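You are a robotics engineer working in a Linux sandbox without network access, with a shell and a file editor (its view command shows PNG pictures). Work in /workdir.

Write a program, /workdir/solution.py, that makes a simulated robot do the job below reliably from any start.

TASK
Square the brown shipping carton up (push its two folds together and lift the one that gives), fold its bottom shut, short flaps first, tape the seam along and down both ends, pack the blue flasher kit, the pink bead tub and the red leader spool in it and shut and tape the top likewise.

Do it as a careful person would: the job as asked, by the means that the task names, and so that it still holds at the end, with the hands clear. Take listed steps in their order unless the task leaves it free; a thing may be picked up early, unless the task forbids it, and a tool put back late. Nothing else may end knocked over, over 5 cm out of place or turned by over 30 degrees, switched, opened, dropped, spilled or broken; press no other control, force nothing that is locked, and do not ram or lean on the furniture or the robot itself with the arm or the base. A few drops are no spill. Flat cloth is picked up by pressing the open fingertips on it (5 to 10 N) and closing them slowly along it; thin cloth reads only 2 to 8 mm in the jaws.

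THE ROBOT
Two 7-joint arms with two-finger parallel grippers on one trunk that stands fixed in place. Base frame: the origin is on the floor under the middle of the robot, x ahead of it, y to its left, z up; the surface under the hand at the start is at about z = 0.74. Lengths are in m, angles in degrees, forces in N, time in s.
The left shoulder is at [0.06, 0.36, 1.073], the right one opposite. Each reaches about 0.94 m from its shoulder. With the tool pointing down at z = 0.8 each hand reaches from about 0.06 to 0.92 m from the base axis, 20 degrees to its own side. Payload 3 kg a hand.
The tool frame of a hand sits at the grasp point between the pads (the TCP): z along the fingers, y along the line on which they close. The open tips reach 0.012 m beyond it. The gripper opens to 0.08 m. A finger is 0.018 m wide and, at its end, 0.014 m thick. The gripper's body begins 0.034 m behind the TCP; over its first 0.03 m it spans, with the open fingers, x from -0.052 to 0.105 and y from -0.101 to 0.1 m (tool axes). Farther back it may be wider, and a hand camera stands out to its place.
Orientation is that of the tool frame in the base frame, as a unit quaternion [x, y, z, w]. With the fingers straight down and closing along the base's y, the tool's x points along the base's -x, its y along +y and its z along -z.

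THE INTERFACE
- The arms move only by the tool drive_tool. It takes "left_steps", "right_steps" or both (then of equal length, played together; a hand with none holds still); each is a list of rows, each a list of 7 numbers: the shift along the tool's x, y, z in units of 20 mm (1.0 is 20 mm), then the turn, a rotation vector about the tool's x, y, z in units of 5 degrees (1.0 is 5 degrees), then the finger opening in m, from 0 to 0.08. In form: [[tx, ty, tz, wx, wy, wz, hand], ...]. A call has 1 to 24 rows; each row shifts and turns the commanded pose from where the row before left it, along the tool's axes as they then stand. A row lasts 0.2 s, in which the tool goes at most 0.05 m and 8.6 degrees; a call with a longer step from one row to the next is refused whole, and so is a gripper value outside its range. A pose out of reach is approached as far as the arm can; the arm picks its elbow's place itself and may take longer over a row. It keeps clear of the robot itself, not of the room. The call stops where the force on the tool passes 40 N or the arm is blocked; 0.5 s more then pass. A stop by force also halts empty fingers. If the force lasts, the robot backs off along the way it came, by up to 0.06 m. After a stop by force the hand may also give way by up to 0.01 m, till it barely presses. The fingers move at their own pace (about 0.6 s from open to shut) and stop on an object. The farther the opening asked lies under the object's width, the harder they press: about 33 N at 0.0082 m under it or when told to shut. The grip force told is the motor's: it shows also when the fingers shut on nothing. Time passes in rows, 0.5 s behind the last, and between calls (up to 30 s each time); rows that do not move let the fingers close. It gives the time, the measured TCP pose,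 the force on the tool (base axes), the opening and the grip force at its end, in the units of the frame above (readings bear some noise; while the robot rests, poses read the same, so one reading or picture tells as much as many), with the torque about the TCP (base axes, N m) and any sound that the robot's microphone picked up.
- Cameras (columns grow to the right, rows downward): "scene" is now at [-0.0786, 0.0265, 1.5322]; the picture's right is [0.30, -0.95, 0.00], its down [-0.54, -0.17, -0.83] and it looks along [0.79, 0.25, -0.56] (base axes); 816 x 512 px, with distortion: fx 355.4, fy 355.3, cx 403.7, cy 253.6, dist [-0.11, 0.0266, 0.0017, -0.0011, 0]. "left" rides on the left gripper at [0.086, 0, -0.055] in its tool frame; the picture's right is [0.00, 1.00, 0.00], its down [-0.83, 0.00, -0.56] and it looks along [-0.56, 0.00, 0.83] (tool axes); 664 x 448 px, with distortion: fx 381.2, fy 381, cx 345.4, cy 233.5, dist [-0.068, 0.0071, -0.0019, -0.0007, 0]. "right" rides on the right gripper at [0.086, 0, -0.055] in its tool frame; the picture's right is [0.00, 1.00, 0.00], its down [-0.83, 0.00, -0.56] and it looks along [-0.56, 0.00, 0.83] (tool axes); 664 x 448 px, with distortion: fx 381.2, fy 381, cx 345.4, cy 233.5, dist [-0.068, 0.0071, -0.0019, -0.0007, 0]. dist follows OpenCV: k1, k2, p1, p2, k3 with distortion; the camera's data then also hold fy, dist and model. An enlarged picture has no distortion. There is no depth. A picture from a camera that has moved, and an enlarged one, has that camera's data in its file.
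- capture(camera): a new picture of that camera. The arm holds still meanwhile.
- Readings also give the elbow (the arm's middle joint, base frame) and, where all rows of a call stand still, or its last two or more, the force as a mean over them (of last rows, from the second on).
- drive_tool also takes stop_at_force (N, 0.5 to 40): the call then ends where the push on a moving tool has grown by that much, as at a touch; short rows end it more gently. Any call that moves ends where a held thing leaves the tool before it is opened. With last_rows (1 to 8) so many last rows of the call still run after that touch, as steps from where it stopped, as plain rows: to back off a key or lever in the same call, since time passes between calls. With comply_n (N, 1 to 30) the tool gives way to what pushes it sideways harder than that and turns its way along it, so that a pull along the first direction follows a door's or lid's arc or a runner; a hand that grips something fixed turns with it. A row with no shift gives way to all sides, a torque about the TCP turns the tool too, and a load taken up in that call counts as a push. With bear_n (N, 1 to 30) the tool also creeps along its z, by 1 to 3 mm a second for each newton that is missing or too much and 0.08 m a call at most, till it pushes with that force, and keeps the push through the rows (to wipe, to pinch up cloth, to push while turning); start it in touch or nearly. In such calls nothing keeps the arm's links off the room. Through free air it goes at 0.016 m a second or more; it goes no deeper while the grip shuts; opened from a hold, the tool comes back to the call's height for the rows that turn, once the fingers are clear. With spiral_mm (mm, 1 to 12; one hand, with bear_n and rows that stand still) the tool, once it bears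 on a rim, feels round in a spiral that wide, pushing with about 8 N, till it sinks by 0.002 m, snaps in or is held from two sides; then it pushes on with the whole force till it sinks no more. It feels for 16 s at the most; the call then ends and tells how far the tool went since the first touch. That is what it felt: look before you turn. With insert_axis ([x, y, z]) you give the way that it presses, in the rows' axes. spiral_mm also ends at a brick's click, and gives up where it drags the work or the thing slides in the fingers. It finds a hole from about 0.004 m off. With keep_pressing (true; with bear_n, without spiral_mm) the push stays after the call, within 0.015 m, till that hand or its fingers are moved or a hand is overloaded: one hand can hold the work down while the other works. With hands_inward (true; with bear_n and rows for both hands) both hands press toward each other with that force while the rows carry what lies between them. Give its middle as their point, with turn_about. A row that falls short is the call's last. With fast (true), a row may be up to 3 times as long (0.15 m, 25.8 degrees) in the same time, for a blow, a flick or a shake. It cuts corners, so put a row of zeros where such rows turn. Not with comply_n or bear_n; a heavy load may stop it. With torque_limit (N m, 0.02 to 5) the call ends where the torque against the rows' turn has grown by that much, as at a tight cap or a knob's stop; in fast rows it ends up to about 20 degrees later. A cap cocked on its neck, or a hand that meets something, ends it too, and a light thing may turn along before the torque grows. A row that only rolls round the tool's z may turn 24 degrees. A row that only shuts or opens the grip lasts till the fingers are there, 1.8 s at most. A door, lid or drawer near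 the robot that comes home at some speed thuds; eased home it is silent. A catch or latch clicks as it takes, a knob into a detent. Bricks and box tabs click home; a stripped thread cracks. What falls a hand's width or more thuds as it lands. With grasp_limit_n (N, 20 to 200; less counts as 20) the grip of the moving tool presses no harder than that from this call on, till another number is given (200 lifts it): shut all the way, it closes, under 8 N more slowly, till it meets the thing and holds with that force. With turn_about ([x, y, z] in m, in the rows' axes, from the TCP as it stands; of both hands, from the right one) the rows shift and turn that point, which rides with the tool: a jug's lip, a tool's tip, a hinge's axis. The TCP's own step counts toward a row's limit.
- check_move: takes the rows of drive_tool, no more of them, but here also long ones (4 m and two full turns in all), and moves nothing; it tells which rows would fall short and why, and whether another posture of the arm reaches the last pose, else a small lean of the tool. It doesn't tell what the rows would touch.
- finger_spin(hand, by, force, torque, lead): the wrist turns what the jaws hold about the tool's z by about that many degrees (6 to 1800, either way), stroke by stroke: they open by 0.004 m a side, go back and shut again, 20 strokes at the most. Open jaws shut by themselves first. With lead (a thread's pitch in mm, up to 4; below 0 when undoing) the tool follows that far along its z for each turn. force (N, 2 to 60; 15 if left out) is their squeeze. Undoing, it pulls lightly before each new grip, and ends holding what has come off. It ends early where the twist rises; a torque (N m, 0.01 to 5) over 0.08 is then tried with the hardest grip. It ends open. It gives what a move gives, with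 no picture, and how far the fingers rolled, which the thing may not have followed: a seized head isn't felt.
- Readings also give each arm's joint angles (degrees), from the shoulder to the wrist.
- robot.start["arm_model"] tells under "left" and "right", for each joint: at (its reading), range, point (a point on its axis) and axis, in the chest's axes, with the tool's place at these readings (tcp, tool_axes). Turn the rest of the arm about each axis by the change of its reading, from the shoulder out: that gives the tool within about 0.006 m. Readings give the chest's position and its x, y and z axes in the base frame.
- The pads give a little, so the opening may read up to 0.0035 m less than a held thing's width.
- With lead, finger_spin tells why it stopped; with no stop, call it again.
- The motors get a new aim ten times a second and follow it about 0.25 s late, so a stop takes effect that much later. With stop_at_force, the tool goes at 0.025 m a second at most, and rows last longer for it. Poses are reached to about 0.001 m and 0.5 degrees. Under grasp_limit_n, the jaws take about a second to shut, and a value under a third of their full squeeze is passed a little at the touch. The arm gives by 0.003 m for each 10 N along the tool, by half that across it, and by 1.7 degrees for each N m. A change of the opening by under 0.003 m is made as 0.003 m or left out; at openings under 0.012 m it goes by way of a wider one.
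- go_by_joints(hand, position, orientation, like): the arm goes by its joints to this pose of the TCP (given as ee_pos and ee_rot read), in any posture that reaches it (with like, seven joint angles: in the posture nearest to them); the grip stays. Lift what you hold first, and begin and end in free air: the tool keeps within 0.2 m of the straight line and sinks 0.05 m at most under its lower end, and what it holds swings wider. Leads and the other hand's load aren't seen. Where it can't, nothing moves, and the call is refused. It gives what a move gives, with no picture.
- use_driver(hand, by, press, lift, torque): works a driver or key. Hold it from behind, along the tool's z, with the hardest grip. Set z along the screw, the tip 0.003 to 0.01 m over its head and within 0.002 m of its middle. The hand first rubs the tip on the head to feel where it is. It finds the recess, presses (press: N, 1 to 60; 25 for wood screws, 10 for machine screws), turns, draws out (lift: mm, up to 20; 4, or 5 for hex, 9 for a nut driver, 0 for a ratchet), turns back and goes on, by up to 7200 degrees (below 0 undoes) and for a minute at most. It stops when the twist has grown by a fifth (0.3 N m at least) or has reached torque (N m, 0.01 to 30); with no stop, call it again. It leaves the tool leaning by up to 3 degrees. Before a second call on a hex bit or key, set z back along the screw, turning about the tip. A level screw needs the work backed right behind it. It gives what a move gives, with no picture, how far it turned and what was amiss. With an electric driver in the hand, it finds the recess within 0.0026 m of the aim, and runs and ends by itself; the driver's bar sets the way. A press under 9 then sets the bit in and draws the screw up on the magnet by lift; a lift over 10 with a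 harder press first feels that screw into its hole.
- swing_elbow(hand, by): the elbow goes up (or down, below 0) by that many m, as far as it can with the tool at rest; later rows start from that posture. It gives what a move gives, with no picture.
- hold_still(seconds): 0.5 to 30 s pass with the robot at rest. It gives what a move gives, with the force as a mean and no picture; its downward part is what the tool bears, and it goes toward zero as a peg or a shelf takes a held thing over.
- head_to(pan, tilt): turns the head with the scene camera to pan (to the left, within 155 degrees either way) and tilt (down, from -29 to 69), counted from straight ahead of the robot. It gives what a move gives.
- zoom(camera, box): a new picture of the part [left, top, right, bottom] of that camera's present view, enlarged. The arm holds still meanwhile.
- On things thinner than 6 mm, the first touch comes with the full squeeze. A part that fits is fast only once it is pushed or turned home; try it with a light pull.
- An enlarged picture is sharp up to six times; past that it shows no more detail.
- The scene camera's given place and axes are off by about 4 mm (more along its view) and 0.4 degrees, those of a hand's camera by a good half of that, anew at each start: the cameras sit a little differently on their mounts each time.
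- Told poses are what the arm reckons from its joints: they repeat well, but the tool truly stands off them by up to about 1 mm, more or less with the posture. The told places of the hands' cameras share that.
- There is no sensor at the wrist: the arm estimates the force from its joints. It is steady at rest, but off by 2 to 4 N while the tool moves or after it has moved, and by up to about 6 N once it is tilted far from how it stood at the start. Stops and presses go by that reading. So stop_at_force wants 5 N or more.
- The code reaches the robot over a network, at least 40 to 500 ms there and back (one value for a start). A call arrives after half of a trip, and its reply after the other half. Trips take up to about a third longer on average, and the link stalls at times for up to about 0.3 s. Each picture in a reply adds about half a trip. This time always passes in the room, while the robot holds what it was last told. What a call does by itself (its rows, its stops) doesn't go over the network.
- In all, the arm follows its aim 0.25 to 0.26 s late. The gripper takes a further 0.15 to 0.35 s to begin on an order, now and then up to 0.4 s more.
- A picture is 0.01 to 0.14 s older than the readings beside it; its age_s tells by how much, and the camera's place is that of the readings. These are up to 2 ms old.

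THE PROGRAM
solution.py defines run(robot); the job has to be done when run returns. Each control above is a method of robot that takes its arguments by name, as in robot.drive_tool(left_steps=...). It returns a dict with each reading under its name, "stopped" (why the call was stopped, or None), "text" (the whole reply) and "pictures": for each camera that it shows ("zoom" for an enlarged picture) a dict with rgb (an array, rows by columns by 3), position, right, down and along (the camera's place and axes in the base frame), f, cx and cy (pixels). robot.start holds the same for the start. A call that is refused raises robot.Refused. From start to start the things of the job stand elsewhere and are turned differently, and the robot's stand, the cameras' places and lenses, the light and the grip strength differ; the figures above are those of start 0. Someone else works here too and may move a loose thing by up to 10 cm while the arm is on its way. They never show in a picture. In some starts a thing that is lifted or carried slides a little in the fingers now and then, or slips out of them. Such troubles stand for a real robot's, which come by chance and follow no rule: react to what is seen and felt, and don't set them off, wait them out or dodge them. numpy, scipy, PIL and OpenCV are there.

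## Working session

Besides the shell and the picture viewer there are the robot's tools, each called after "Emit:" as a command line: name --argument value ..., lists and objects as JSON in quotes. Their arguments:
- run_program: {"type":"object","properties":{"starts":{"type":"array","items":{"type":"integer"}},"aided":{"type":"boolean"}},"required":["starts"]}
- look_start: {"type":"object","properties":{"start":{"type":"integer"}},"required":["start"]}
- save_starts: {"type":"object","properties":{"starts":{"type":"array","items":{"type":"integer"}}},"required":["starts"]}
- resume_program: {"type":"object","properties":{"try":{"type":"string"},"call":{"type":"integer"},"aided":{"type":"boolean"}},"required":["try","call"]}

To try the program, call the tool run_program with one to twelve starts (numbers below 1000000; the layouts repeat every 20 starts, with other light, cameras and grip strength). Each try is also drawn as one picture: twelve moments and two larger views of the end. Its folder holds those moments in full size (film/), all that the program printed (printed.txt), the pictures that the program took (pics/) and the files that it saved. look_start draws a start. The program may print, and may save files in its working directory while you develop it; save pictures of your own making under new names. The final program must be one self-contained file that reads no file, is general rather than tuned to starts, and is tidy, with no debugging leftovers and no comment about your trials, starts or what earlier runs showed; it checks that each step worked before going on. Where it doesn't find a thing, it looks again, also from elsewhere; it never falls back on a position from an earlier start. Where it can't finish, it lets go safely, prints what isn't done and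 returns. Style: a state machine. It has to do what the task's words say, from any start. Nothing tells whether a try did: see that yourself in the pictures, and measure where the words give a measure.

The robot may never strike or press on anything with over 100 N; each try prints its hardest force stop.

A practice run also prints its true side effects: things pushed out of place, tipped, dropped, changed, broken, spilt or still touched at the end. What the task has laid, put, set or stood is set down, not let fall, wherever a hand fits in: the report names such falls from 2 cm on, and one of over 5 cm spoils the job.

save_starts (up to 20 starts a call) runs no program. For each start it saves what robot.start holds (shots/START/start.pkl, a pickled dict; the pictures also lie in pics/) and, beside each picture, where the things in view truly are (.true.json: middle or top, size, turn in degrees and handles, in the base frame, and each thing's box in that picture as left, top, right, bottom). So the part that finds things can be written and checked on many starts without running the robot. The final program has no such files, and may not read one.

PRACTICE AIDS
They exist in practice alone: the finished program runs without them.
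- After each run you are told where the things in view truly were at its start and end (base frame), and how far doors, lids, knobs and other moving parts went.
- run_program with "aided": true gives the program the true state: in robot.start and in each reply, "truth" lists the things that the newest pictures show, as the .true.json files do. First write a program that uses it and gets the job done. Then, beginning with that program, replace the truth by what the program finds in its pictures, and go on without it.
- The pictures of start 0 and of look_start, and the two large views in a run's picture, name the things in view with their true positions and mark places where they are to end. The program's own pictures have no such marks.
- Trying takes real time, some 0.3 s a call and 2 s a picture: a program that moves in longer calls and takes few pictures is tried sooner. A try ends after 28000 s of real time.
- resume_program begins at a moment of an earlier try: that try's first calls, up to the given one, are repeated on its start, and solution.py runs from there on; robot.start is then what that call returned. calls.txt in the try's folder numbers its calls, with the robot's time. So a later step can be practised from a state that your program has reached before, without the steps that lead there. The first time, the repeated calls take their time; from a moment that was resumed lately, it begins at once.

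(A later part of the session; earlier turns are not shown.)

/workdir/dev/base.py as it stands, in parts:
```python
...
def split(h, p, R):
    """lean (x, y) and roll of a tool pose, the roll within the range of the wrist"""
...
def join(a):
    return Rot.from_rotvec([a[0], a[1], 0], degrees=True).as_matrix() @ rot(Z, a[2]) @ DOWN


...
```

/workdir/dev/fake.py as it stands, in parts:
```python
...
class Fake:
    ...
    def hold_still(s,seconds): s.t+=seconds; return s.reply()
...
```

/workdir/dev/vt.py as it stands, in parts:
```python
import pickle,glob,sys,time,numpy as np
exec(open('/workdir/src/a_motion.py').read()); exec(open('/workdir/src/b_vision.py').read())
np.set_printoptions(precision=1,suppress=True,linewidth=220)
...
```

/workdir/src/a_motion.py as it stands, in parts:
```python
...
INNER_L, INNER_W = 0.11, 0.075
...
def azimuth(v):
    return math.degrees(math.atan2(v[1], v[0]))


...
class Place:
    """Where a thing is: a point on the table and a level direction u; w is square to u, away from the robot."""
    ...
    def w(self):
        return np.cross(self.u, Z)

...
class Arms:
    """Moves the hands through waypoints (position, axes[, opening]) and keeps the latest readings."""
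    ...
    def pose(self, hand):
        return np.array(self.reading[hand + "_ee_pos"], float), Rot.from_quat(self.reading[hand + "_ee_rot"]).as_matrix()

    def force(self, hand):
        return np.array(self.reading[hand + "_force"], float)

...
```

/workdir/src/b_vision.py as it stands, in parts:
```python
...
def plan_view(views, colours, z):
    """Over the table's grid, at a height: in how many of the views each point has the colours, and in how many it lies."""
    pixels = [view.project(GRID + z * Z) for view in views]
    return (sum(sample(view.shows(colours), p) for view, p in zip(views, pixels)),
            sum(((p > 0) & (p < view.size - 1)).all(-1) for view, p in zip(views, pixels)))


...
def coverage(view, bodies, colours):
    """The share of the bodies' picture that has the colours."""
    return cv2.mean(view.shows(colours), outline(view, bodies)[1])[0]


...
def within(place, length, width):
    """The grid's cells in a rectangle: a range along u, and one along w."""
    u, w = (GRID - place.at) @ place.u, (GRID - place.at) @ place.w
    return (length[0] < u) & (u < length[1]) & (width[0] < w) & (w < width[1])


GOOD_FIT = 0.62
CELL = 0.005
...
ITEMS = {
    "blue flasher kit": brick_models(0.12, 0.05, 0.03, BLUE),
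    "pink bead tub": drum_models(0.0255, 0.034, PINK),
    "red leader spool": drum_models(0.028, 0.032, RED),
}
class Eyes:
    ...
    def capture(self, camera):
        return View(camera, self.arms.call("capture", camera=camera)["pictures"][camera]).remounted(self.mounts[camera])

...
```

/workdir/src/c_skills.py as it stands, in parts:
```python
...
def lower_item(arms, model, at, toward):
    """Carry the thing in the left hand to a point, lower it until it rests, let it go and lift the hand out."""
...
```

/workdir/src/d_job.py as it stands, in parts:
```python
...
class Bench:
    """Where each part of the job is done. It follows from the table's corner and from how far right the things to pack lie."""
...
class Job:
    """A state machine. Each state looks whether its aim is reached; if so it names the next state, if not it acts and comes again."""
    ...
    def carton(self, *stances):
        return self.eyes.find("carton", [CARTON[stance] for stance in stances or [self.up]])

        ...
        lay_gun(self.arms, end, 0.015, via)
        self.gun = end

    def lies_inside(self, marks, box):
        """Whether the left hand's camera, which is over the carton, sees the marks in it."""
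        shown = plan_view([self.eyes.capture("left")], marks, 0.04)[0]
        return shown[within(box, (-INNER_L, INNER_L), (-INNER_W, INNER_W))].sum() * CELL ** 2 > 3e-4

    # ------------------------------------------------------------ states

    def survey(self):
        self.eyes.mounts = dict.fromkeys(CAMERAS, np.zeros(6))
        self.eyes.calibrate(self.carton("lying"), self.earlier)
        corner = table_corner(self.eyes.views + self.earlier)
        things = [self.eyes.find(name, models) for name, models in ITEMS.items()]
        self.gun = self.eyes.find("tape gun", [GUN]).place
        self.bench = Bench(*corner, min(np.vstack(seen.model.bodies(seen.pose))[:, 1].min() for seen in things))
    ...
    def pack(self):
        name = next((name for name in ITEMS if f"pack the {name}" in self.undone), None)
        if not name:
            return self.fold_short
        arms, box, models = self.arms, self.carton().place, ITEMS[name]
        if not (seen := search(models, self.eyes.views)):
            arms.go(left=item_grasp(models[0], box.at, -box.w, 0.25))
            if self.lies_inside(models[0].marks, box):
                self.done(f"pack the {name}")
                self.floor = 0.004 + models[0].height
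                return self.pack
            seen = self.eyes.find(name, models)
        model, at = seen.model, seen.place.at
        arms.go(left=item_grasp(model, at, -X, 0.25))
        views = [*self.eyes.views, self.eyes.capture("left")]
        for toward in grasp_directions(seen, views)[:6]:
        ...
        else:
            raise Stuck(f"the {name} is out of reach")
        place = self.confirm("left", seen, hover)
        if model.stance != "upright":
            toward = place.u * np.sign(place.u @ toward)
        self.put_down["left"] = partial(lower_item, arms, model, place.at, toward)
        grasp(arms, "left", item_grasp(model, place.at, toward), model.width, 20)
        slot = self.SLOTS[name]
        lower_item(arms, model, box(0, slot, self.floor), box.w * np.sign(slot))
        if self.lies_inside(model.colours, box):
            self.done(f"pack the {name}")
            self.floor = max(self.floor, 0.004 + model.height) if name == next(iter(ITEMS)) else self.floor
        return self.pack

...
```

```bash
cd /workdir; python3 - <<'E'
p='/workdir/src/d_job.py'; s=open(p).read()
a=s.index("    def lies_inside"); b=s.index("    # ------------------------------------------------------------ states")
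s=s[:a]+s[b:]
s=s.replace("if self.lies_inside(models[0].marks, box):",'if shows_inside(self.eyes.capture("left"), box, models[0].marks):')
s=s.replace('''        lower_item(arms, model, box(0, slot, self.floor), box.w * np.sign(slot))
        if self.lies_inside(model.colours, box):
''','''        lower_item(arms, model, box(0, slot, self.floor), box.w * np.sign(slot))
        view, bodies = self.eyes.capture("left"), model.bodies([*box(0, slot)[:2], azimuth(box.w)])
        if shows_inside(view, box, model.marks) or coverage(view, [b + self.floor * Z for b in bodies], model.colours) > 0.6:
''')
open(p,'w').write(s)
p='/workdir/src/b_vision.py'; s=open(p).read()
s=s.replace('''GOOD_FIT = ''','''def shows_inside(view, box, marks):
    """Whether a view from above has the marks in the open carton."""
    return plan_view([view], marks, 0.04)[0][within(box, (-INNER_L, INNER_L), (-INNER_W, INNER_W))].sum() * CELL ** 2 > 3e-4


GOOD_FIT = ''')
open(p,'w').write(s)
E
cat > src/x_dev.py <<'E'


# ---------------------------------------------------------------- development only
import pickle, base64, traceback, time, sys
np.set_printoptions(precision=3, suppress=True, linewidth=220)
CN = 'brown shipping carton'
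LOG = open('log.txt', 'w'); STATES = open('states.txt', 'w')
D = dict(n=0, truth={}, fresh=set(), job=None)
STATE_NAMES = 'survey make_room draw_out open_up square stand_up fold_short fold_long turn_for_tape tape lay_gun_aside turn_back check_tape lay_down set_upright spread pack return_gun'.split()
STOP_AT = None; RESUME = None


def log(*a):
    print(*a, file=LOG, flush=True)


_print = print
def print(*a, **k):
    _print(*a, **k)
    if 'file' not in k: log('!!', D['n'], *a)


def brief(names=None):
    s = []
    for n in sorted(D['fresh']):
        t = D['truth'][n]
        if 'now' in t and abs(t['now']) > 2.5 and n[22:] not in ('back wall', 'right wall'): s.append(''.join(w[0] for w in n.split()[3:]) + '=%.0f' % t['now'])
        elif n == CN: s.append('C%s y%.0f t%.0f' % (t['centre'], t['yaw'], t['tilt']))
        elif n in (*ITEMS, 'red tape gun'): s.append('%s%s y%.0f t%.0f' % (n.split()[-1], t['centre'], t['yaw'], t['tilt']))
    return ' '.join(s)


_call = Arms.call
def call(self, name, **kw):
    k = len(self.sounds); D['n'] += 1
    r = _call(self, name, **kw)
    if r.get('truth'):
        D['fresh'] |= {t['name'] for t in r['truth']}; D['truth'].update({t['name']: t for t in r['truth']})
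    if self.sounds[k:] or name == 'drive_tool' and any(f.name == 'tape_seam' for f in traceback.extract_stack()):
        log('    ', D['n'], where(), ''.join(s[0] if s in ('rip', 'snap') else ' %s ' % s for s in self.sounds[k:]), self.force('right').round(0), 'g%.0f' % self.reading['right_grip_force'])
    if r.get('stopped') or 'out of reach' in r['text'] or 'fall short' in r['text']:
        log('  stop', D['n'], where(), (r.get('stopped') or '')[:110], [l[:150] for l in r['text'].split('\n') if 'out of reach' in l or 'fall short' in l], self.force('left').round(0), self.force('right').round(0), self.pose('left')[0], self.pose('right')[0])
    return r
Arms.call = call


def where():
    return '/'.join('%s:%d' % (f.name, f.lineno) for f in traceback.extract_stack() if f.name not in ('call', 'go', 'move', 'both', 'where', 'run', 'wrapped', 'roll') and f.filename == where.__code__.co_filename)


def show(s):
    return s and '%s %s %.2f' % (s.model.stance, (s.pose * np.r_[1000, 1000, np.ones(len(s.pose) - 2)]).round(0).astype(int), s.fit)


_search, _confirm_sight = search, sight
def search(models, views):
    t = time.process_time(); D['inner'] = True; s = _search(models, views); D['inner'] = False
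    log('  seen', D['n'], show(s), '%.0fs' % (time.process_time() - t)); return s
def sight(model, views, pose):
    s = _confirm_sight(model, views, pose)
    if not D.get('inner'): log('  close', D['n'], show(s), brief())
    return s
_gaps = tape_gaps
def tape_gaps(*a):
    g = _gaps(*a); log('  gaps', np.array(g)); return g


def pack_state(job, name):
    pl = lambda p: p and (p.at.tolist(), p.u.tolist())
    return base64.b64encode(pickle.dumps(dict(state=name, mounts={c: m.tolist() for c, m in job.eyes.mounts.items()}, undone=job.undone, up=job.up, strips=job.strips, floor=job.floor,
        bench=D.get('bench'), gun=pl(job.gun), home=pl(job.gun_home), opening=job.arms.opening))).decode()


_bench = Bench.__init__
def bench_init(self, *a):
    D['bench'] = [float(v) for v in a]; log('  bench', np.array(a)); _bench(self, *a)
Bench.__init__ = bench_init


def wrap_state(name):
    f = getattr(Job, name)
    def wrapped(self):
        if RESUME and name == 'survey':
            d = pickle.loads(base64.b64decode(RESUME)); pl = lambda p: p and Place(*map(np.array, p))
            self.eyes.mounts = {c: np.array(m) for c, m in d['mounts'].items()}; self.undone, self.up, self.strips, self.floor = d['undone'], d['up'], d['strips'], d['floor']
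            self.bench = Bench(*d['bench']); self.gun, self.gun_home = pl(d['gun']), pl(d['home']); self.eyes.middle = self.bench.work.at; self.arms.opening = d['opening']
            return getattr(self, d['state'])
        if D['fresh']: log('  true', brief()); D['fresh'] = set()
        log('--', name, self.up, 'call', D['n'], 't %.0f' % self.arms.reading['t'])
        _print(D['n'], name, pack_state(self, name), file=STATES, flush=True)
        if STOP_AT and STOP_AT == (name, self.up): return None
        return f(self)
    wrapped.__name__ = name
    setattr(Job, name, wrapped)
for _n in STATE_NAMES: wrap_state(_n)


class Proxy:
    def __init__(self, robot):
        self.r = robot; self.start = dict(robot.hold_still(seconds=0.5)); self.start['pictures'] = {}; D['n'] += 1
    def __getattr__(self, k): return getattr(self.r, k)


def run(robot):
    Job(Proxy(robot) if RESUME else robot).run()
    log('  true', brief())

E
cat > mk.sh <<'E'
#!/bin/bash
# mk.sh final | mk.sh dev ['python lines'] [run_dir call]
cd /workdir; cat src/a_motion.py src/b_vision.py src/c_skills.py src/d_job.py > solution.py
if [ "$1" = dev ]; then cat src/x_dev.py >> solution.py; echo "$2" >> solution.py
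  if [ -n "$3" ]; then echo "RESUME = '$(grep "^$4 " runs/$3/states.txt | tail -1 | cut -d' ' -f3)'" >> solution.py; fi
fi
python3 -c "
import ast;ast.parse(open('solution.py').read())"; python3 -m pyflakes solution.py 2>/dev/null | head
E
./mk.sh dev; wc -l solution.py; cd /tmp; python3 -c "
exec(compile(open('/workdir/solution.py').read(),'s','exec'))"
```

```text
1440 solution.py
```

Emit:
run_program --starts '[0,13]' --aided true

```text
start 0: the program ran to its end; ended at 678 s after 298 calls; force stops 0; side effects: none; picture: runs/073_start0/film.png
truly, at the start (base frame, m): brown shipping carton middle [0.587, -0.047, 0.742], turned -85.0 degrees; blue flasher kit middle [0.748, 0.19, 0.755], turned 27.0 degrees; brown shipping carton inside top [0.543, -0.051, 0.818], turned -85.0 degrees; pink bead tub middle [0.622, 0.13, 0.757], turned -90.0 degrees; red leader spool middle [0.499, 0.186, 0.756], turned -101.0 degrees; brown shipping carton back wall middle [0.6, -0.196, 0.751], turned to 178.0 degrees (shut 90.0, open 0.0); brown shipping carton back bottom flap middle [0.512, -0.204, 0.751], turned to 0.0 degrees (shut 90.0, open 0.0); brown shipping carton back top flap middle [0.689, -0.189, 0.751], turned to 0.0 degrees (shut 90.0, open 0.0); brown shipping carton front bottom flap middle [0.499, -0.055, 0.742], turned to 0.0 degrees (shut 90.0, open 0.0); brown shipping carton left wall middle [0.584, -0.012, 0.748], turned to 2.0 degrees (shut 90.0, open 0.0); brown shipping carton left bottom flap middle [0.5, -0.019, 0.748], turned to 0.0 degrees (shut 90.0, open 0.0); brown shipping carton front top flap middle [0.676, -0.039, 0.742], turned to 0.0 degrees (shut 90.0, open 0.0); brown shipping carton left top flap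 middle [0.669, -0.005, 0.748], turned to 0.0 degrees (shut 90.0, open 0.0); red tape gun middle [0.625, -0.404, 0.769], turned 8.0 degrees; carton leaflet middle [0.955, -0.16, 0.873], turned -99.0 degrees
truly, at the end (base frame, m): brown shipping carton middle [0.499, -0.125, 0.866], turned -157.0 degrees; blue flasher kit middle [0.748, 0.19, 0.755], turned 27.0 degrees; brown shipping carton inside top [0.528, -0.196, 0.911], turned -157.0 degrees; pink bead tub middle [0.622, 0.13, 0.757], turned -90.0 degrees; red leader spool middle [0.499, 0.186, 0.756], turned -101.0 degrees; brown shipping carton back bottom flap middle [0.543, -0.231, 0.917], turned to 90.3 degrees (shut 90.0, open 0.0); brown shipping carton back wall middle [0.558, -0.266, 0.866], turned to 90.0 degrees (shut 90.0, open 0.0); brown shipping carton left bottom flap middle [0.596, -0.167, 0.913], turned to 90.0 degrees (shut 90.0, open 0.0); brown shipping carton front bottom flap middle [0.513, -0.16, 0.917], turned to 90.3 degrees (shut 90.0, open 0.0); brown shipping carton right bottom flap middle [0.46, -0.224, 0.913], turned to 90.0 degrees (shut 90.0, open 0.0); brown shipping carton left wall middle [0.632, -0.152, 0.866], turned to 90.0 degrees (shut 90.0, open 0.0); red tape gun middle [0.626, -0.407, 0.769], turned 7.0 degrees; brown shipping carton right wall middle [0.425, -0.239, 0.866], turned to 90.0 degrees (shut 90.0, open 0.0); brown shipping carton back top flap middle [0.558, -0.266, 0.778], turned to -0.0 degrees (shut 90.0, open 0.0); brown shipping carton left top flap middle [0.632, -0.152, 0.782], turned to 0.0 degrees (shut 90.0, open 0.0); brown shipping carton right top flap middle [0.425, -0.239, 0.782], turned to -0.0 degrees (shut 90.0, open 0.0)
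truly, parts that move: brown shipping carton back wall turns from 90 (shut) to 0 (open) degrees: 178 at the start, 45 to 178 on the way, 90 at the end; brown shipping carton back bottom flap turns from 90 (shut) to 0 (open) degrees: 0 at the start, 0 to 90.3 on the way, 90.3 at the end; brown shipping carton back top flap turns from 90 (shut) to 0 (open) degrees: 0 at the start, -0.1 to 2 on the way, -0 at the end; brown shipping carton front bottom flap turns from 90 (shut) to 0 (open) degrees: 0 at the start, 0 to 90.3 on the way, 90.3 at the end; brown shipping carton left wall turns from 90 (shut) to 0 (open) degrees: 2 at the start, 2 to 135 on the way, 90 at the end; brown shipping carton left bottom flap turns from 90 (shut) to 0 (open) degrees: 0 at the start, 0 to 113.5 on the way, 90 at the end; brown shipping carton front top flap turns from 90 (shut) to 0 (open) degrees: 0 at the start, -0.3 to 1.5 on the way, 1.3 at the end; brown shipping carton left top flap turns from 90 (shut) to 0 (open) degrees: 0 at the start, 0 to 0 on the way, 0 at the end
turn_back: the left hand does not reach
turn_back: the left hand does not reach
turn_back: the left hand does not reach
turn_back: the left hand does not reach
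turn_back: the left hand does not reach
turn_back: the left hand does not reach
turn_back: the left hand does not reach
turn_back: the left hand does not reach
turn_back: the left hand does not reach
Giving up: turn_back keeps failing
return_gun: the thing is no longer where it was
return_gun: something is under the fingers
Not done: tape the bottom; pack the blue flasher kit; pack the pink bead tub; pack the red leader spool; fold the top shut; tape the top

start 13: the program ran to its end; ended at 1242 s after 574 calls; force stops 0; side effects: none; picture: runs/073_start13/film.png
truly, at the start (base frame, m): brown shipping carton middle [0.42, -0.005, 0.742], turned -90.0 degrees; blue flasher kit middle [0.562, 0.195, 0.755], turned 97.0 degrees; brown shipping carton inside top [0.375, -0.005, 0.818], turned -90.0 degrees; pink bead tub middle [0.475, 0.21, 0.757], turned -90.0 degrees; red leader spool middle [0.38, 0.205, 0.756], turned -90.0 degrees; carton leaflet middle [0.8, -0.08, 0.873], turned -90.0 degrees; brown shipping carton back top flap middle [0.509, -0.155, 0.751], turned to 0.0 degrees (shut 90.0, open 0.0); red tape gun middle [0.46, -0.39, 0.769], turned 10.0 degrees; brown shipping carton back wall middle [0.42, -0.155, 0.751], turned to 178.0 degrees (shut 90.0, open 0.0); brown shipping carton front top flap middle [0.509, -0.005, 0.742], turned to 0.0 degrees (shut 90.0, open 0.0); brown shipping carton left top flap middle [0.505, 0.03, 0.748], turned to 0.0 degrees (shut 90.0, open 0.0)
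truly, at the end (base frame, m): brown shipping carton middle [0.53, -0.118, 0.792], turned -90.0 degrees; red tape gun middle [0.461, -0.389, 0.769], turned 10.0 degrees; brown shipping carton right top flap middle [0.453, -0.192, 0.839], turned to 90.0 degrees (shut 90.0, open 0.0); brown shipping carton right wall middle [0.453, -0.231, 0.792], turned to 90.0 degrees (shut 90.0, open 0.0); brown shipping carton left top flap middle [0.452, -0.045, 0.839], turned to 90.0 degrees (shut 90.0, open 0.0); brown shipping carton back top flap middle [0.414, -0.119, 0.843], turned to 90.3 degrees (shut 90.0, open 0.0); brown shipping carton front top flap middle [0.492, -0.119, 0.843], turned to 90.3 degrees (shut 90.0, open 0.0); brown shipping carton left wall middle [0.452, -0.007, 0.792], turned to 90.0 degrees (shut 90.0, open 0.0); brown shipping carton back wall middle [0.376, -0.119, 0.792], turned to 90.0 degrees (shut 90.0, open 0.0); orange club t-shirt middle [0.69, -0.589, 0.779], its own corners (two of the hem, then the upper outer ends) [[0.594, -0.606, 0.747], [0.684, -0.622, 0.746], [0.766, -0.652, 0.745], [0.653, -0.507, 0.745]], the middle of its top edge [0.789, -0.55, 0.755], 22% lying open; brown shipping carton back bottom flap middle [0.414, -0.119, 0.742], turned to 90.0 degrees (shut 90.0, open 0.0); shirt basket middle [0.692, -0.593, 0.772], turned -89.0 degrees
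truly, parts that move: brown shipping carton back top flap turns from 90 (shut) to 0 (open) degrees: 0 at the start, -88.4 to 90.3 on the way, 90.3 at the end; brown shipping carton back wall turns from 90 (shut) to 0 (open) degrees: 178 at the start, 45.1 to 178 on the way, 90 at the end; brown shipping carton front top flap turns from 90 (shut) to 0 (open) degrees: 0 at the start, -87.6 to 90.3 on the way, 90.3 at the end; brown shipping carton left top flap turns from 90 (shut) to 0 (open) degrees: 0 at the start, 0 to 110.9 on the way, 90 at the end; brown shipping carton left wall turns from 90 (shut) to 0 (open) degrees: 2 at the start, 2 to 134.9 on the way, 90 at the end; brown shipping carton right top flap turns from 90 (shut) to 0 (open) degrees: -0 at the start, -0 to 107.8 on the way, 90 at the end; brown shipping carton right wall turns from 90 (shut) to 0 (open) degrees: 2 at the start, 2 to 134.9 on the way, 90 at the end; brown shipping carton right bottom flap turns from 90 (shut) to 0 (open) degrees: -0 at the start, -0 to 114.4 on the way, 89.7 at the end
tape: the thing is no longer where it was
The carton is packed and taped.
```

```bash
cd /workdir; cut -c1-260 runs/073_start0/log.txt | awk 'NR<=150'
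```

```text
  true kit[0.748, 0.19, 0.755] y27 t0 C[0.587, -0.047, 0.742] y-85 t0 tub[0.622, 0.13, 0.757] y-90 t0 spool[0.499, 0.186, 0.756] y-101 t0 gun[0.625, -0.404, 0.769] y8 t0
-- survey bottom call 2 t 2
  seen 8 lying [584 -47  95   2] 0.99 0s
  seen 8 flat [747 188  27] 0.96 1s
  seen 8 upright [622 128   8] 0.93 0s
  seen 8 upright [498 184 -16] 0.92 1s
  seen 8 flat [ 624 -403    8] 0.87 2s
  bench [ 0.39  -0.78   0.102]
  true kit[0.748, 0.19, 0.755] y27 t0 C[0.587, -0.047, 0.742] y-85 t0 tub[0.622, 0.13, 0.757] y-90 t0 spool[0.499, 0.186, 0.756] y-101 t0 gun[0.625, -0.404, 0.769] y8 t0
-- make_room bottom call 8 t 10
  seen 11 flat [ 625 -405    8] 0.67 1s
  close 13 flat [ 626 -405    8] 0.60 kit[0.748, 0.19, 0.755] y27 t0 C[0.587, -0.047, 0.742] y-85 t0 tub[0.622, 0.13, 0.757] y-90 t0 spool[0.499, 0.186, 0.756] y-101 t0 gun[0.625, -0.404, 0.769] y8 t0
  true kit[0.748, 0.19, 0.755] y27 t0 C[0.587, -0.047, 0.742] y-85 t0 tub[0.622, 0.13, 0.757] y-90 t0 spool[0.499, 0.186, 0.756] y-101 t0 gun[0.54, -0.628, 0.769] y-20 t0
-- make_room bottom call 22 t 41
  seen 25 flat [ 541 -630  340] 0.65 1s
  true kit[0.748, 0.19, 0.755] y27 t0 C[0.587, -0.047, 0.742] y-85 t0 tub[0.622, 0.13, 0.757] y-90 t0 spool[0.499, 0.186, 0.756] y-101 t0 gun[0.54, -0.628, 0.769] y-20 t0
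-- draw_out bottom call 25 t 43
  seen 31 lying [586 -48  95   2] 0.99 0s
  true kit[0.748, 0.19, 0.755] y27 t0 C[0.554, -0.161, 0.742] y-84 t0 tub[0.622, 0.13, 0.757] y-90 t0 spool[0.499, 0.186, 0.756] y-101 t0 gun[0.54, -0.628, 0.769] y-20 t0
-- draw_out bottom call 37 t 66
  seen 42 lying [ 553 -161   96    2] 0.99 0s
  true kit[0.748, 0.19, 0.755] y27 t0 C[0.554, -0.161, 0.742] y-84 t0 tub[0.622, 0.13, 0.757] y-90 t0 spool[0.499, 0.186, 0.756] y-101 t0 gun[0.54, -0.628, 0.769] y-20 t0
-- open_up bottom call 42 t 71
  seen 42 lying [ 553 -161   96    2] 0.99 0s
  true kit[0.748, 0.19, 0.755] y27 t0 C[0.555, -0.162, 0.742] y-84 t0 lw=90 tub[0.622, 0.13, 0.757] y-90 t0 spool[0.499, 0.186, 0.756] y-101 t0
-- open_up bottom call 58 t 118
  seen 64 lying [ 554 -162   96   90] 0.96 0s
  true kit[0.748, 0.19, 0.755] y27 t0 C[0.555, -0.162, 0.742] y-84 t0 lw=90 tub[0.622, 0.13, 0.757] y-90 t0 spool[0.499, 0.186, 0.756] y-101 t0 gun[0.54, -0.628, 0.769] y-20 t0
-- square bottom call 64 t 126
  seen 64 lying [ 554 -162   96   90] 0.96 0s
-- stand_up bottom call 64 t 126
  seen 64 lying [ 554 -162   96   90] 0.96 2s
  true kit[0.748, 0.19, 0.755] y27 t0 C[0.435, -0.162, 0.866] y-90 t90 lw=90 tub[0.622, 0.13, 0.757] y-90 t0 spool[0.499, 0.186, 0.756] y-101 t0
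-- stand_up bottom call 72 t 151
  seen 78 bottom [ 511 -162   90   90   -5    1    1    1] 0.89 2s
  true kit[0.748, 0.19, 0.755] y27 t0 C[0.435, -0.162, 0.866] y-90 t90 lw=90 tub[0.622, 0.13, 0.757] y-90 t0 spool[0.499, 0.186, 0.756] y-101 t0 gun[0.54, -0.628, 0.769] y-20 t0
-- fold_short bottom call 78 t 160
  seen 78 bottom [ 511 -162   90   90   -5    1    1    1] 0.89 1s
  true kit[0.748, 0.19, 0.755] y27 t0 C[0.436, -0.163, 0.866] y-89 t90 lbf=64 lw=90 rbf=66 tub[0.622, 0.13, 0.757] y-90 t0 spool[0.499, 0.186, 0.756] y-101 t0
-- fold_short bottom call 85 t 189
  seen 91 bottom [ 512 -163   91   90   -1    1   72   39] 0.92 1s
  true kit[0.748, 0.19, 0.755] y27 t0 C[0.436, -0.163, 0.866] y-89 t90 lbf=68 lw=89 rbf=68 tub[0.622, 0.13, 0.757] y-90 t0 spool[0.499, 0.186, 0.756] y-101 t0 gun[0.54, -0.628, 0.769] y-20 t0
-- fold_short bottom call 98 t 223
  seen 104 bottom [ 512 -163   91   90   -1    1   64   42] 0.92 1s
  true kit[0.748, 0.19, 0.755] y27 t0 C[0.436, -0.163, 0.866] y-89 t90 lbf=68 lw=89 rbf=68 tub[0.622, 0.13, 0.757] y-90 t0 spool[0.499, 0.186, 0.756] y-101 t0 gun[0.54, -0.628, 0.769] y-20 t0
-- fold_long bottom call 104 t 229
  seen 104 bottom [ 512 -163   91   90   -1    1   64   42] 0.92 1s
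  true kit[0.748, 0.19, 0.755] y27 t0 C[0.444, -0.158, 0.866] y-93 t90 bbf=50 fbf=52 lbf=88 lw=89 rbf=88 tub[0.622, 0.13, 0.757] y-90 t0 spool[0.499, 0.186, 0.756] y-101 t0
-- fold_long bottom call 126 t 293
  seen 132 bottom [ 520 -164   87   91   53   51   86   87] 0.95 1s
  true kit[0.748, 0.19, 0.755] y27 t0 C[0.444, -0.158, 0.866] y-93 t90 bbf=50 fbf=52 lbf=88 lw=89 rbf=88 tub[0.622, 0.13, 0.757] y-90 t0 spool[0.499, 0.186, 0.756] y-101 t0 gun[0.54, -0.628, 0.769] y-20 t0
-- turn_for_tape bottom call 132 t 303
  seen 132 bottom [ 520 -164   87   91   53   51   86   87] 0.95 2s
  true kit[0.748, 0.19, 0.755] y27 t0 C[0.499, -0.129, 0.866] y-158 t90 bbf=50 fbf=52 lbf=87 lw=90 rbf=87 tub[0.622, 0.13, 0.757] y-90 t0 spool[0.499, 0.186, 0.756] y-101 t0
-- turn_for_tape bottom call 139 t 325
  seen 145 bottom [ 526 -200   22   90   55   52   88   88] 0.94 2s
  true kit[0.748, 0.19, 0.755] y27 t0 C[0.499, -0.129, 0.866] y-158 t90 bbf=50 fbf=52 lbf=87 lw=90 rbf=87 tub[0.622, 0.13, 0.757] y-90 t0 spool[0.499, 0.186, 0.756] y-101 t0 gun[0.54, -0.628, 0.769] y-20 t0
-- tape bottom call 145 t 335
  seen 145 bottom [ 526 -200   22   90   55   52   88   88] 0.94 2s
  seen 148 flat [ 541 -630  340] 0.65 1s
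  close 150 flat [ 542 -631  340] 0.64 kit[0.748, 0.19, 0.755] y27 t0 C[0.499, -0.129, 0.866] y-158 t90 bbf=50 fbf=52 lbf=87 lw=90 rbf=87 tub[0.622, 0.13, 0.757] y-90 t0 spool[0.499, 0.186, 0.756] y-101 t0 gun[0.54, -0.628, 0.769] y-20 t0
     156 tape:1231/tape_seam:959  [-1.  0. -4.] g33
     157 tape:1231/tape_seam:960  [-2.  0. -4.] g33
     158 tape:1231/tape_seam:961  [-2.  0. -4.] g33
     159 tape:1231/tape_seam:962  [-2.  0. -4.] g33
     160 tape:1231/tape_seam:963  [ 1. -0. -3.] g33
     161 tape:1231/tape_seam:963  [-0. -1. -3.] g33
     162 tape:1231/tape_seam:964 rr [ 6.  0. -3.] g33
     163 tape:1231/tape_seam:964 r [ 2. -2. -3.] g33
     164 tape:1231/tape_seam:966  [ 2.  0. -4.] g33
     165 tape:1231/tape_seam:967/press:675  [ 2. -1. -2.] g33
     166 tape:1231/tape_seam:967/press:675  [ 0.  0. -2.] g33
     167 tape:1231/tape_seam:967/press:675  [-0. -1. -2.] g33
     168 tape:1231/tape_seam:967/press:675  [1. 0. 5.] g33
     169 tape:1231/tape_seam:967/press:675  [ 1. -0.  7.] g33
     170 tape:1231/tape_seam:969 r [4. 2. 6.] g33
     171 tape:1231/tape_seam:971  [ 1. -0.  6.] g33
     172 tape:1231/tape_seam:972  [ 1. -1.  6.] g33
     173 tape:1231/tape_seam:973 rrr [ 2.  2. 20.] g33
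     174 tape:1231/tape_seam:973 rr [2. 0. 2.] g33
     175 tape:1231/tape_seam:973 r [ 2. -1.  2.] g33
     176 tape:1231/tape_seam:975 r [-5. -3. -3.] g34
     177 tape:1231/tape_seam:976 rr [-6. -4. -2.] g33
     178 tape:1231/tape_seam:978  [-2. -0. -4.] g34
     179 tape:1231/tape_seam:978  [-4. -2. -3.] g33
     180 tape:1231/tape_seam:978 s [-4. -2. -5.] g33
     181 tape:1231/tape_seam:981  [ 1. -2. -2.] g33
     182 tape:1231/tape_seam:982  [-0. -1. -4.] g33
  true kit[0.748, 0.19, 0.755] y27 t0 C[0.499, -0.126, 0.866] y-157 t90 bbf=90 fbf=90 lbf=90 lw=90 rbf=90 tub[0.622, 0.13, 0.757] y-90 t0 spool[0.499, 0.186, 0.756] y-101 t0 gun[0.412, -0.301, 1.119] y21 t90
-- lay_gun_aside bottom call 182 t 432
  true kit[0.748, 0.19, 0.755] y27 t0 C[0.499, -0.126, 0.866] y-157 t90 bbf=90 fbf=90 lbf=90 lw=90 rbf=90 tub[0.622, 0.13, 0.757] y-90 t0 spool[0.499, 0.186, 0.756] y-101 t0 gun[0.538, -0.627, 0.769] y-20 t0
-- lay_gun_aside bottom call 187 t 444
  seen 190 flat [ 539 -629  340] 0.66 1s
  true kit[0.748, 0.19, 0.755] y27 t0 C[0.499, -0.126, 0.866] y-157 t90 bbf=90 fbf=90 lbf=90 lw=90 rbf=90 tub[0.622, 0.13, 0.757] y-90 t0 spool[0.499, 0.186, 0.756] y-101 t0 gun[0.538, -0.627, 0.769] y-20 t0
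-- turn_back bottom call 190 t 446
  seen 196 bottom [ 528 -198   22   90   87   85   90   89] 0.93 1s
  stop 197 turn_back:1251/slide:800/carry:775  ['left hand out of reach, approached as far as the arm can: row 23 (row 23: the arm is stretched; short by 0.007 m and 1.0 degrees)'] [2. 2. 0.] [-1. -0. -1.] [ 0.667 -0.155  0.988] [ 0.409 -0.297  0.989]
!! 197 turn_back: the left hand does not reach
  stop 198 let_go:1104  ['left hand out of reach, approached as far as the arm can: row 2 (row 2: the arm is stretched; short by 0.009 m and 0.0 degrees)'] [ 2.  0. -0.] [-0.  2. -1.] [ 0.67 -0.15  1.  ] [ 0.408 -0.31   1.004]
  true kit[0.748, 0.19, 0.755] y27 t0 C[0.499, -0.126, 0.866] y-157 t90 bbf=90 fbf=90 lbf=90 lw=90 rbf=90 tub[0.622, 0.13, 0.757] y-90 t0 spool[0.499, 0.186, 0.756] y-101 t0 gun[0.538, -0.627, 0.769] y-20 t0
-- turn_back bottom call 199 t 467
  seen 204 bottom [ 528 -198   22   90   88   85   89   89] 0.92 1s
  stop 205 turn_back:1251/slide:800/carry:775  ['left hand out of reach, approached as far as the arm can: row 23 (row 23: the arm is stretched; short by 0.007 m and 1.0 degrees)'] [ 1. -1. -1.] [ 0. -0. -1.] [ 0.668 -0.154  0.99 ] [ 0.409 -0.297  0.989]
!! 205 turn_back: the left hand does not reach
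  stop 206 let_go:1104  ['left hand out of reach, approached as far as the arm can: row 2 (row 2: the arm is stretched; short by 0.009 m and 0.0 degrees)'] [ 2.  1. -2.] [-1.  0. -2.] [ 0.671 -0.149  1.   ] [ 0.407 -0.31   1.004]
  true kit[0.748, 0.19, 0.755] y27 t0 C[0.499, -0.126, 0.866] y-157 t90 bbf=90 fbf=90 lbf=90 lw=90 rbf=90 tub[0.622, 0.13, 0.757] y-90 t0 spool[0.499, 0.186, 0.756] y-101 t0 gun[0.538, -0.627, 0.769] y-20 t0
-- turn_back bottom call 207 t 486
  seen 212 bottom [ 528 -198   22   90   87   85   90   89] 0.93 1s
  stop 213 turn_back:1251/slide:800/carry:775  ['left hand out of reach, approached as far as the arm can: row 23 (row 23: the arm is stretched; short by 0.007 m and 0.0 degrees)'] [ 1. -1.  1.] [ 1.  0. -0.] [ 0.669 -0.155  0.989] [ 0.41  -0.297  0.988]
!! 213 turn_back: the left hand does not reach
  stop 214 let_go:1104  ['left hand out of reach, approached as far as the arm can: row 2 (row 2: the arm is stretched; short by 0.011 m and 0.0 degrees)'] [ 3.  0. -0.] [-1.  1. -0.] [ 0.67  -0.15   0.997] [ 0.409 -0.311  1.003]
  true kit[0.748, 0.19, 0.755] y27 t0 C[0.499, -0.126, 0.866] y-157 t90 bbf=90 fbf=90 lbf=90 lw=90 rbf=90 tub[0.622, 0.13, 0.757] y-90 t0 spool[0.499, 0.186, 0.756] y-101 t0 gun[0.538, -0.627, 0.769] y-20 t0
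-- turn_back bottom call 215 t 505
  seen 220 bottom [ 528 -198   22   90   87   85   89   89] 0.93 1s
  stop 221 turn_back:1251/slide:800/carry:775  ['left hand out of reach, approached as far as the arm can: row 23 (row 23: the arm is stretched; short by 0.005 m and 0.0 degrees)'] [ 2. -0.  0.] [ 1.  0. -2.] [ 0.668 -0.156  0.991] [ 0.41  -0.297  0.988]
!! 221 turn_back: the left hand does not reach
  stop 222 let_go:1104  ['left hand out of reach, approached as far as the arm can: row 2 (row 2: the arm is stretched; short by 0.011 m and 0.0 degrees)'] [ 2.  0. -1.] [-0.  1. -1.] [ 0.669 -0.151  1.   ] [ 0.409 -0.31   1.003]
  true kit[0.748, 0.19, 0.755] y27 t0 C[0.499, -0.126, 0.866] y-157 t90 bbf=90 fbf=90 lbf=90 lw=90 rbf=90 tub[0.622, 0.13, 0.757] y-90 t0 spool[0.499, 0.186, 0.756] y-101 t0 gun[0.538, -0.627, 0.769] y-20 t0
-- turn_back bottom call 223 t 525
  seen 228 bottom [ 528 -198   22   90   88   85   89   89] 0.93 1s
  stop 229 turn_back:1251/slide:800/carry:775  ['left hand out of reach, approached as far as the arm can: row 23 (row 23: the arm is stretched; short by 0.005 m and 0.0 degrees)'] [ 3.  1. -1.] [-1.  1. -1.] [ 0.67  -0.156  0.989] [ 0.41  -0.298  0.988]
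!! 229 turn_back: the left hand does not reach
  stop 230 let_go:1104  ['left hand out of reach, approached as far as the arm can: row 2 (row 2: the arm is stretched; short by 0.011 m and 0.0 degrees)'] [2. 1. 0.] [-1.  0.  0.] [ 0.672 -0.15   0.998] [ 0.408 -0.311  1.003]
  true kit[0.748, 0.19, 0.755] y27 t0 C[0.499, -0.126, 0.866] y-157 t90 bbf=90 fbf=90 lbf=90 lw=90 rbf=90 tub[0.622, 0.13, 0.757] y-90 t0 spool[0.499, 0.186, 0.756] y-101 t0 gun[0.538, -0.627, 0.769] y-20 t0
-- turn_back bottom call 231 t 544
  seen 236 bottom [ 528 -198   22   90   88   85   90   89] 0.93 1s
  stop 237 turn_back:1251/slide:800/carry:775  ['left hand out of reach, approached as far as the arm can: row 23 (row 23: the arm is stretched; short by 0.007 m and 0.0 degrees)'] [2. 1. 1.] [-2.  1.  0.] [ 0.67  -0.154  0.989] [ 0.409 -0.298  0.988]
!! 237 turn_back: the left hand does not reach
  stop 238 let_go:1104  ['left hand out of reach, approached as far as the arm can: row 2 (row 2: the arm is stretched; short by 0.01 m and 0.0 degrees)'] [ 2. -0.  1.] [-2. -1. -1.] [ 0.671 -0.15   0.998] [ 0.407 -0.311  1.002]
  true kit[0.748, 0.19, 0.755] y27 t0 C[0.499, -0.126, 0.866] y-157 t90 bbf=90 fbf=90 lbf=90 lw=90 rbf=90 tub[0.622, 0.13, 0.757] y-90 t0 spool[0.499, 0.186, 0.756] y-101 t0 gun[0.538, -0.627, 0.769] y-20 t0
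-- turn_back bottom call 239 t 564
  seen 244 bottom [ 528 -198   22   90   87   85   89   89] 0.93 1s
  stop 245 turn_back:1251/slide:800/carry:775  ['left hand out of reach, approached as far as the arm can: row 23 (row 23: the arm is stretched; short by 0.006 m and 0.0 degrees)'] [ 2.  1. -1.] [-2.  1. -1.] [ 0.668 -0.154  0.989] [ 0.41  -0.298  0.989]
!! 245 turn_back: the left hand does not reach
  stop 246 let_go:1104  ['left hand out of reach, approached as far as the arm can: row 2 (row 2: the arm is stretched; short by 0.01 m and 0.0 degrees)'] [ 2. -0.  0.] [-1. -1. -1.] [ 0.671 -0.15   0.997] [ 0.408 -0.311  1.003]
  true kit[0.748, 0.19, 0.755] y27 t0 C[0.499, -0.126, 0.866] y-157 t90 bbf=90 fbf=90 lbf=90 lw=90 rbf=90 tub[0.622, 0.13, 0.757] y-90 t0 spool[0.499, 0.186, 0.756] y-101 t0 gun[0.538, -0.627, 0.769] y-20 t0
-- turn_back bottom call 247 t 584
  seen 252 bottom [ 528 -198   22   90   87   85   88   88] 0.93 1s
  stop 253 turn_back:1251/slide:800/carry:775  ['left hand out of reach, approached as far as the arm can: row 23 (row 23: the arm is stretched; short by 0.006 m and 0.0 degrees)'] [2. 0. 1.] [-3.  0.  1.] [ 0.668 -0.154  0.988] [ 0.41  -0.298  0.988]
!! 253 turn_back: the left hand does not reach
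  stop 254 let_go:1104  ['left hand out of reach, approached as far as the arm can: row 2 (row 2: the arm is stretched; short by 0.009 m and 0.0 degrees)'] [ 2.  1. -0.] [-1.  1. -2.] [ 0.67  -0.149  0.998] [ 0.408 -0.311  1.003]
  true kit[0.748, 0.19, 0.755] y27 t0 C[0.499, -0.126, 0.866] y-157 t90 bbf=90 fbf=90 lbf=90 lw=90 rbf=90 tub[0.622, 0.13, 0.757] y-90 t0 spool[0.499, 0.186, 0.756] y-101 t0 gun[0.538, -0.627, 0.769] y-20 t0
-- turn_back bottom call 255 t 604
  seen 260 bottom [ 528 -198   22   90   88   85   91   90] 0.93 1s
  stop 261 turn_back:1251/slide:800/carry:775  ['left hand out of reach, approached as far as the arm can: row 23 (row 23: the arm is stretched; short by 0.007 m and 0.0 degrees)'] [ 3. -0.  1.] [-1.  1. -0.] [ 0.669 -0.153  0.989] [ 0.41  -0.298  0.987]
!! 261 turn_back: the left hand does not reach
  stop 262 let_go:1104  ['left hand out of reach, approached as far as the arm can: row 2 (row 2: the arm is stretched; short by 0.01 m and 0.0 degrees)'] [2. 1. 1.] [ 0.  0. -0.] [ 0.672 -0.149  0.998] [ 0.409 -0.312  1.002]
!! 263 Giving up: turn_back keeps failing
  true kit[0.748, 0.19, 0.755] y27 t0 C[0.499, -0.126, 0.866] y-157 t90 bbf=90 fbf=90 lbf=90 lw=90 rbf=90 tub[0.622, 0.13, 0.757] y-90 t0 spool[0.499, 0.186, 0.756] y-101 t0 gun[0.538, -0.627, 0.769] y-20 t0
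-- return_gun bottom call 264 t 625
```

```bash
cd /workdir; tail -22 runs/073_start0/log.txt | cut -c1-330 | sed 's/kit\[.*spool[^g]*//' ; echo; grep -v "^  true\|tape_seam" runs/073_start13/log.txt | cut -c1-250 | sed 's/ C\[.*=[0-9-]* / /' | awk '{printf "%s%s", ($1=="--"?"\n":" |"), $0}' | cut -c1-420
```

```text
  stop 262 let_go:1104  ['left hand out of reach, approached as far as the arm can: row 2 (row 2: the arm is stretched; short by 0.01 m and 0.0 degrees)'] [2. 1. 1.] [ 0.  0. -0.] [ 0.672 -0.149  0.998] [ 0.409 -0.312  1.002]
!! 263 Giving up: turn_back keeps failing
  true gun[0.538, -0.627, 0.769] y-20 t0
-- return_gun bottom call 264 t 625
  seen 267 flat [ 539 -628  -20] 0.75 1s
  close 269 flat [ 539 -628  -20] 0.49 gun[0.538, -0.627, 0.769] y-20 t0
!! 269 return_gun: the thing is no longer where it was
  true gun[0.538, -0.627, 0.769] y-20 t0
-- return_gun bottom call 271 t 637
  seen 274 flat [ 539 -628  -20] 0.72 1s
  close 276 flat [ 538 -628  -20] 0.54 gun[0.538, -0.627, 0.769] y-20 t0
  stop 278 return_gun:1324/move_gun:1134/pick_gun:1130/take_gun:922/grasp:681 stopped in row 8 (right hand): the force on the tool changed by as much as was asked; the commanded pose now l [] [2. 1. 0.] [-4.  2.  1.] [ 0.614 -0.066  1.114] [ 0.544 -0.628  0.809]
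!! 278 return_gun: something is under the fingers
  true gun[0.538, -0.627, 0.769] y-20 t0
-- return_gun bottom call 280 t 650
  seen 283 flat [ 539 -629  340] 0.67 1s
  close 285 flat [ 539 -630  340] 0.63 gun[0.538, -0.627, 0.769] y-20 t0
  true gun[0.626, -0.407, 0.769] y7 t0
-- return_gun bottom call 294 t 673
  seen 297 flat [ 626 -407    7] 0.69 1s
!! 298 Not done: tape the bottom; pack the blue flasher kit; pack the pink bead tub; pack the red leader spool; fold the top shut; tape the top
  true gun[0.626, -0.407, 0.769] y7 t0


-- survey bottom call 2 t 1 |  seen 7 lying [419  -6  90   3] 0.99 0s |  seen 7 flat [560 194  97] 0.96 1s |  seen 7 upright [474 208  -9] 0.92 0s |  seen 7 upright [379 203  -1] 0.87 1s |  seen 7 flat [ 460 -386   10] 0.88 3s |  bench [ 0.24  -0.745  0.132]
-- make_room bottom call 7 t 8 |  seen 10 flat [ 463 -388   10] 0.69 1s |  close 12 flat [ 463 -389   10] 0.57 kit[0.562, 0.195, 0.755] y97 t0 C[0.42, -0.005, 0.742] y-90 t0 tub[0.475, 0.21, 0.757] y-90 t0 spool[0.38, 0.205, 0.756] y-90 t0 gun[0.46, -0.39, 0.769] y10 t0
-- make_room bottom call 21 t 37 |  seen 24 None 1s |  seen 30 flat [ 385 -595  341] 0.71 2s
-- draw_out bottom call 30 t 45 |  seen 30 lying [419  -5  90   2] 0.99 0s
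-- draw_out bottom call 36 t 62 |  seen 41 lying [ 449 -139   88    2] 0.99 0s
-- open_up bottom call 41 t 66 |  seen 41 lying [ 449 -139   88    2] 0.99 0s
-- open_up bottom call 55 t 109 |  seen 61 lying [ 450 -138   89   90] 0.95 0s
-- square bottom call 61 t 117 |  seen 61 lying [ 450 -138   89   90] 0.95 0s
-- stand_up bottom call 61 t 117 |  seen 61 lying [ 450 -138   89   90] 0.95 2s
-- stand_up bottom call 69 t 140 |  seen 75 bottom [ 449 -146   89   92    1    2   -1    2] 0.89 2s
-- fold_short bottom call 75 t 148 |  seen 75 bottom [ 449 -146   89   92    1    2   -1    2] 0.89 1s
-- fold_short bottom call 82 t 176 |  seen 88 bottom [ 449 -145   90   90    0    2   72   24] 0.89 1s
-- fold_short bottom call 95 t 209 |  seen 101 bottom [ 450 -144   90   91    0    2   72   25] 0.89 1s
-- fold_short bottom call 108 t 241 |  seen 114 bottom [ 450 -144   90   91    0    2   72   24] 0.89 1s
-- fold_short bottom call 121 t 273 |  seen 127 bottom [ 450 -144   90   91    0    2   72   25] 0.90 1s
-- fold_short bottom call 134 t 304 |  seen 140 bottom [ 451 -144   90   91    0    2   72   25] 0.89 1s
-- fold_short bottom call 147 t 337 |  seen 153 bottom [ 451 -144   90   91    0    2   64   66] 0.86 1s
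-- fold_long bottom call 153 t 344 |  seen 153 bottom [ 451 -144   90   91    0    2   64   66] 0.86 1s
-- fold_long bottom call 175 t 403 |  seen 181 bottom [ 466 -144   89   92   54   51   87   90] 0.94 1s
-- turn_for_tape bottom call 181 t 412 |  seen 181 bottom [ 466 -144   89   92   54   51   87   90] 0.94 1s
-- turn_for_tape bottom call 188 t 431 |  seen 194 bottom [ 426 -213   42   90   54   52   90   90] 0.94 1s
-- tape bottom call 194 t 439 |  seen 194 bottom [ 426 -213   42   90   54   52   90   90] 0.94 2s |  seen 197 None 1s |  seen 202 None 3s |  seen 207 None 3s |  seen 212 flat [ 386 -593  -20] 0.82 3s |  close 214 flat [ 376 -593  -20] 0.46 kit[0.562, 0.195, 0.755] y97 t0 tub[0.475, 0.21, 0.757] y-90 t0 spool[0.38, 0.205, 0.756] y-90 t0 gun[0.386, -0.596, 0.769] y-20 t0 |!! 214 tape: the thing is no longer where it w
-- tape bottom call 216 t 484 |  seen 221 bottom [ 426 -213   42   90   54   52   88   88] 0.95 1s |  seen 224 None 1s |  seen 229 None 3s |  seen 234 None 3s |  seen 239 flat [ 386 -593  -20] 0.83 2s |  close 241 flat [ 389 -598  -20] 0.55 kit[0.562, 0.195, 0.755] y97 t0 tub[0.475, 0.21, 0.757] y-90 t0 spool[0.38, 0.205, 0.756] y-90 t0 gun[0.386, -0.596, 0.769] y-20 t0
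-- lay_gun_aside bottom call 273 t 607
-- lay_gun_aside bottom call 278 t 620 |  seen 281 None 1s |  seen 287 None 3s |  seen 292 None 2s |  seen 297 flat [ 386 -595  -20] 0.85 2s
-- turn_back bottom call 297 t 645 |  seen 302 bottom [ 427 -212   42   90   84   89   90   89] 0.90 1s
-- turn_back bottom call 309 t 673 |  seen 315 bottom [ 450 -147   90   90   89   91   88   88] 0.90 1s
-- check_tape bottom call 315 t 681 |  seen 315 bottom [ 450 -147   90   90   89   91   88   88] 0.90 1s |  gaps [0. 0. 0.]
-- lay_down bottom call 315 t 681 |  seen 315 bottom [ 450 -147   90   90   89   91   88   88] 0.90 2s
-- lay_down bottom call 323 t 708 |  seen 329 side [ 449 -147   89] 0.95 2s
-- set_upright bottom call 329 t 714 |  seen 329 side [ 449 -147   89] 0.95 2s
-- set_upright bottom call 337 t 739 |  seen 343 top [ 448 -147   91   90    2    2    2    1] 0.95 2s
-- spread top call 343 t 746 |  seen 343 top [ 448 -147   91   90    2    2    2    1] 0.95 2s
-- spread top call 350 t 770 |  seen 356 top [ 463 -151   92   90  -51  -49    2    1] 0.91 2s
-- pack top call 356 t 775 |  seen 356 top [ 463 -151   92   90  -51  -49    2    1] 0.91 2s |  seen 356 flat [559 194  97] 0.90 1s |  close 361 flat [560 195  96] 0.96 kit[0.562, 0.195, 0.755] y97 t0 tub[0.475, 0.21, 0.757] y-90 t0 spool[0.38, 0.205, 0.756] y-90 t0 gun[0.386, -0.599, 0.769] y-20 t0 |  stop 368 pack:1314/lower_item:1023 stopped in row 17 (left hand): the force on the tool changed by as much as was as
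-- pack top call 371 t 813 |  seen 376 top [ 463 -151   92   90  -51  -49    2    1] 0.91 2s |  seen 376 upright [476 210  14] 0.80 0s |  close 381 upright [472 209  11] 0.74 kit[0.462, -0.149, 0.759] y-177 t0 tub[0.475, 0.21, 0.757] y-90 t0 spool[0.38, 0.205, 0.756] y-90 t0 gun[0.386, -0.599, 0.769] y |  stop 388 pack:1314/lower_item:1023 stopped in row 17 (left hand): the force on the tool changed by as much as was
-- pack top call 391 t 852 |  seen 396 top [ 463 -151   92   90  -51  -49    2    1] 0.92 2s |  seen 396 upright [378 203   0] 0.85 1s |  close 401 upright [378 203   0] 0.95 kit[0.462, -0.149, 0.759] y-177 t0 tub[0.435, -0.151, 0.791] y-75 t0 spool[0.38, 0.205, 0.756] y-90 t0 gun[0.386, -0.599, 0.769] |  stop 409 pack:1314/lower_item:1023 stopped in row 17 (left hand): the force on the tool changed by as much as was
-- pack top call 412 t 894
-- fold_short top call 412 t 894 |  seen 417 top [ 463 -151   92   90  -51  -49    2    1] 0.92 2s
-- fold_short top call 424 t 923 |  seen 430 top [ 464 -153   92   90  -51  -48   73   71] 0.95 2s
-- fold_long top call 430 t 930 |  seen 430 top [ 464 -153   92   90  -51  -48   73   71] 0.95 2s
-- fold_long top call 435 t 946 |  seen 441 top [ 465 -152   92   90  -20  -17   66   65] 0.95 2s
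-- fold_long top call 463 t 1011 |  seen 469 top [ 465 -153   90   90   51   50   97   81] 0.99 2s
-- turn_for_tape top call 469 t 1019 |  seen 469 top [ 465 -153   90   90   51   50   97   81] 0.99 2s
-- turn_for_tape top call 476 t 1039 |  seen 482 top [ 425 -212   42   90   52   50   90   90] 0.98 2s
-- tape top call 482 t 1047 |  seen 482 top [ 425 -212   42   90   52   50   90   90] 0.98 2s |  seen 485 None 1s |  seen 490 flat [ 385 -597  -19] 0.73 3s |  close 492 flat [ 389 -600  -20] 0.59 kit[0.427, -0.209, 0.759] y132 t0 tub[0.408, -0.189, 0.79] y-125 t0 spool[0.444, -0.23, 0.79] y57 t0 gun[0.386, -0.599, 0.769] y-20 t0
-- lay_gun_aside top call 524 t 1148
-- lay_gun_aside top call 529 t 1161 |  seen 532 flat [ 389 -599  -20] 0.62 1s
-- turn_back top call 532 t 1162 |  seen 538 top [ 426 -212   42   90   86   86   82   90] 0.98 2s
-- turn_back top call 545 t 1190 |  seen 551 top [ 452 -118   90   90   88   88   90   82] 0.96 2s
-- check_tape top call 551 t 1199 |  seen 551 top [ 452 -118   90   90   88   88   90   82] 0.96 2s |  gaps [0. 0. 0.]
-- return_gun top call 551 t 1199 |  seen 554 None 1s |  seen 559 flat [ 385 -597  -19] 0.76 3s |  close 561 flat [ 389 -600  -20] 0.60 kit[0.45, -0.116, 0.759] y-179 t0 tub[0.423, -0.117, 0.79] y-76 t0 spool[0.477, -0.117, 0.79] y105 t0 gun[0.386, -0.599, 0.769] y-20 t0
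-- return_gun top call 570 t 1238 |  seen 573 flat [ 463 -387   10] 0.70 1s |!! 574 The carton is packed and taped.
```

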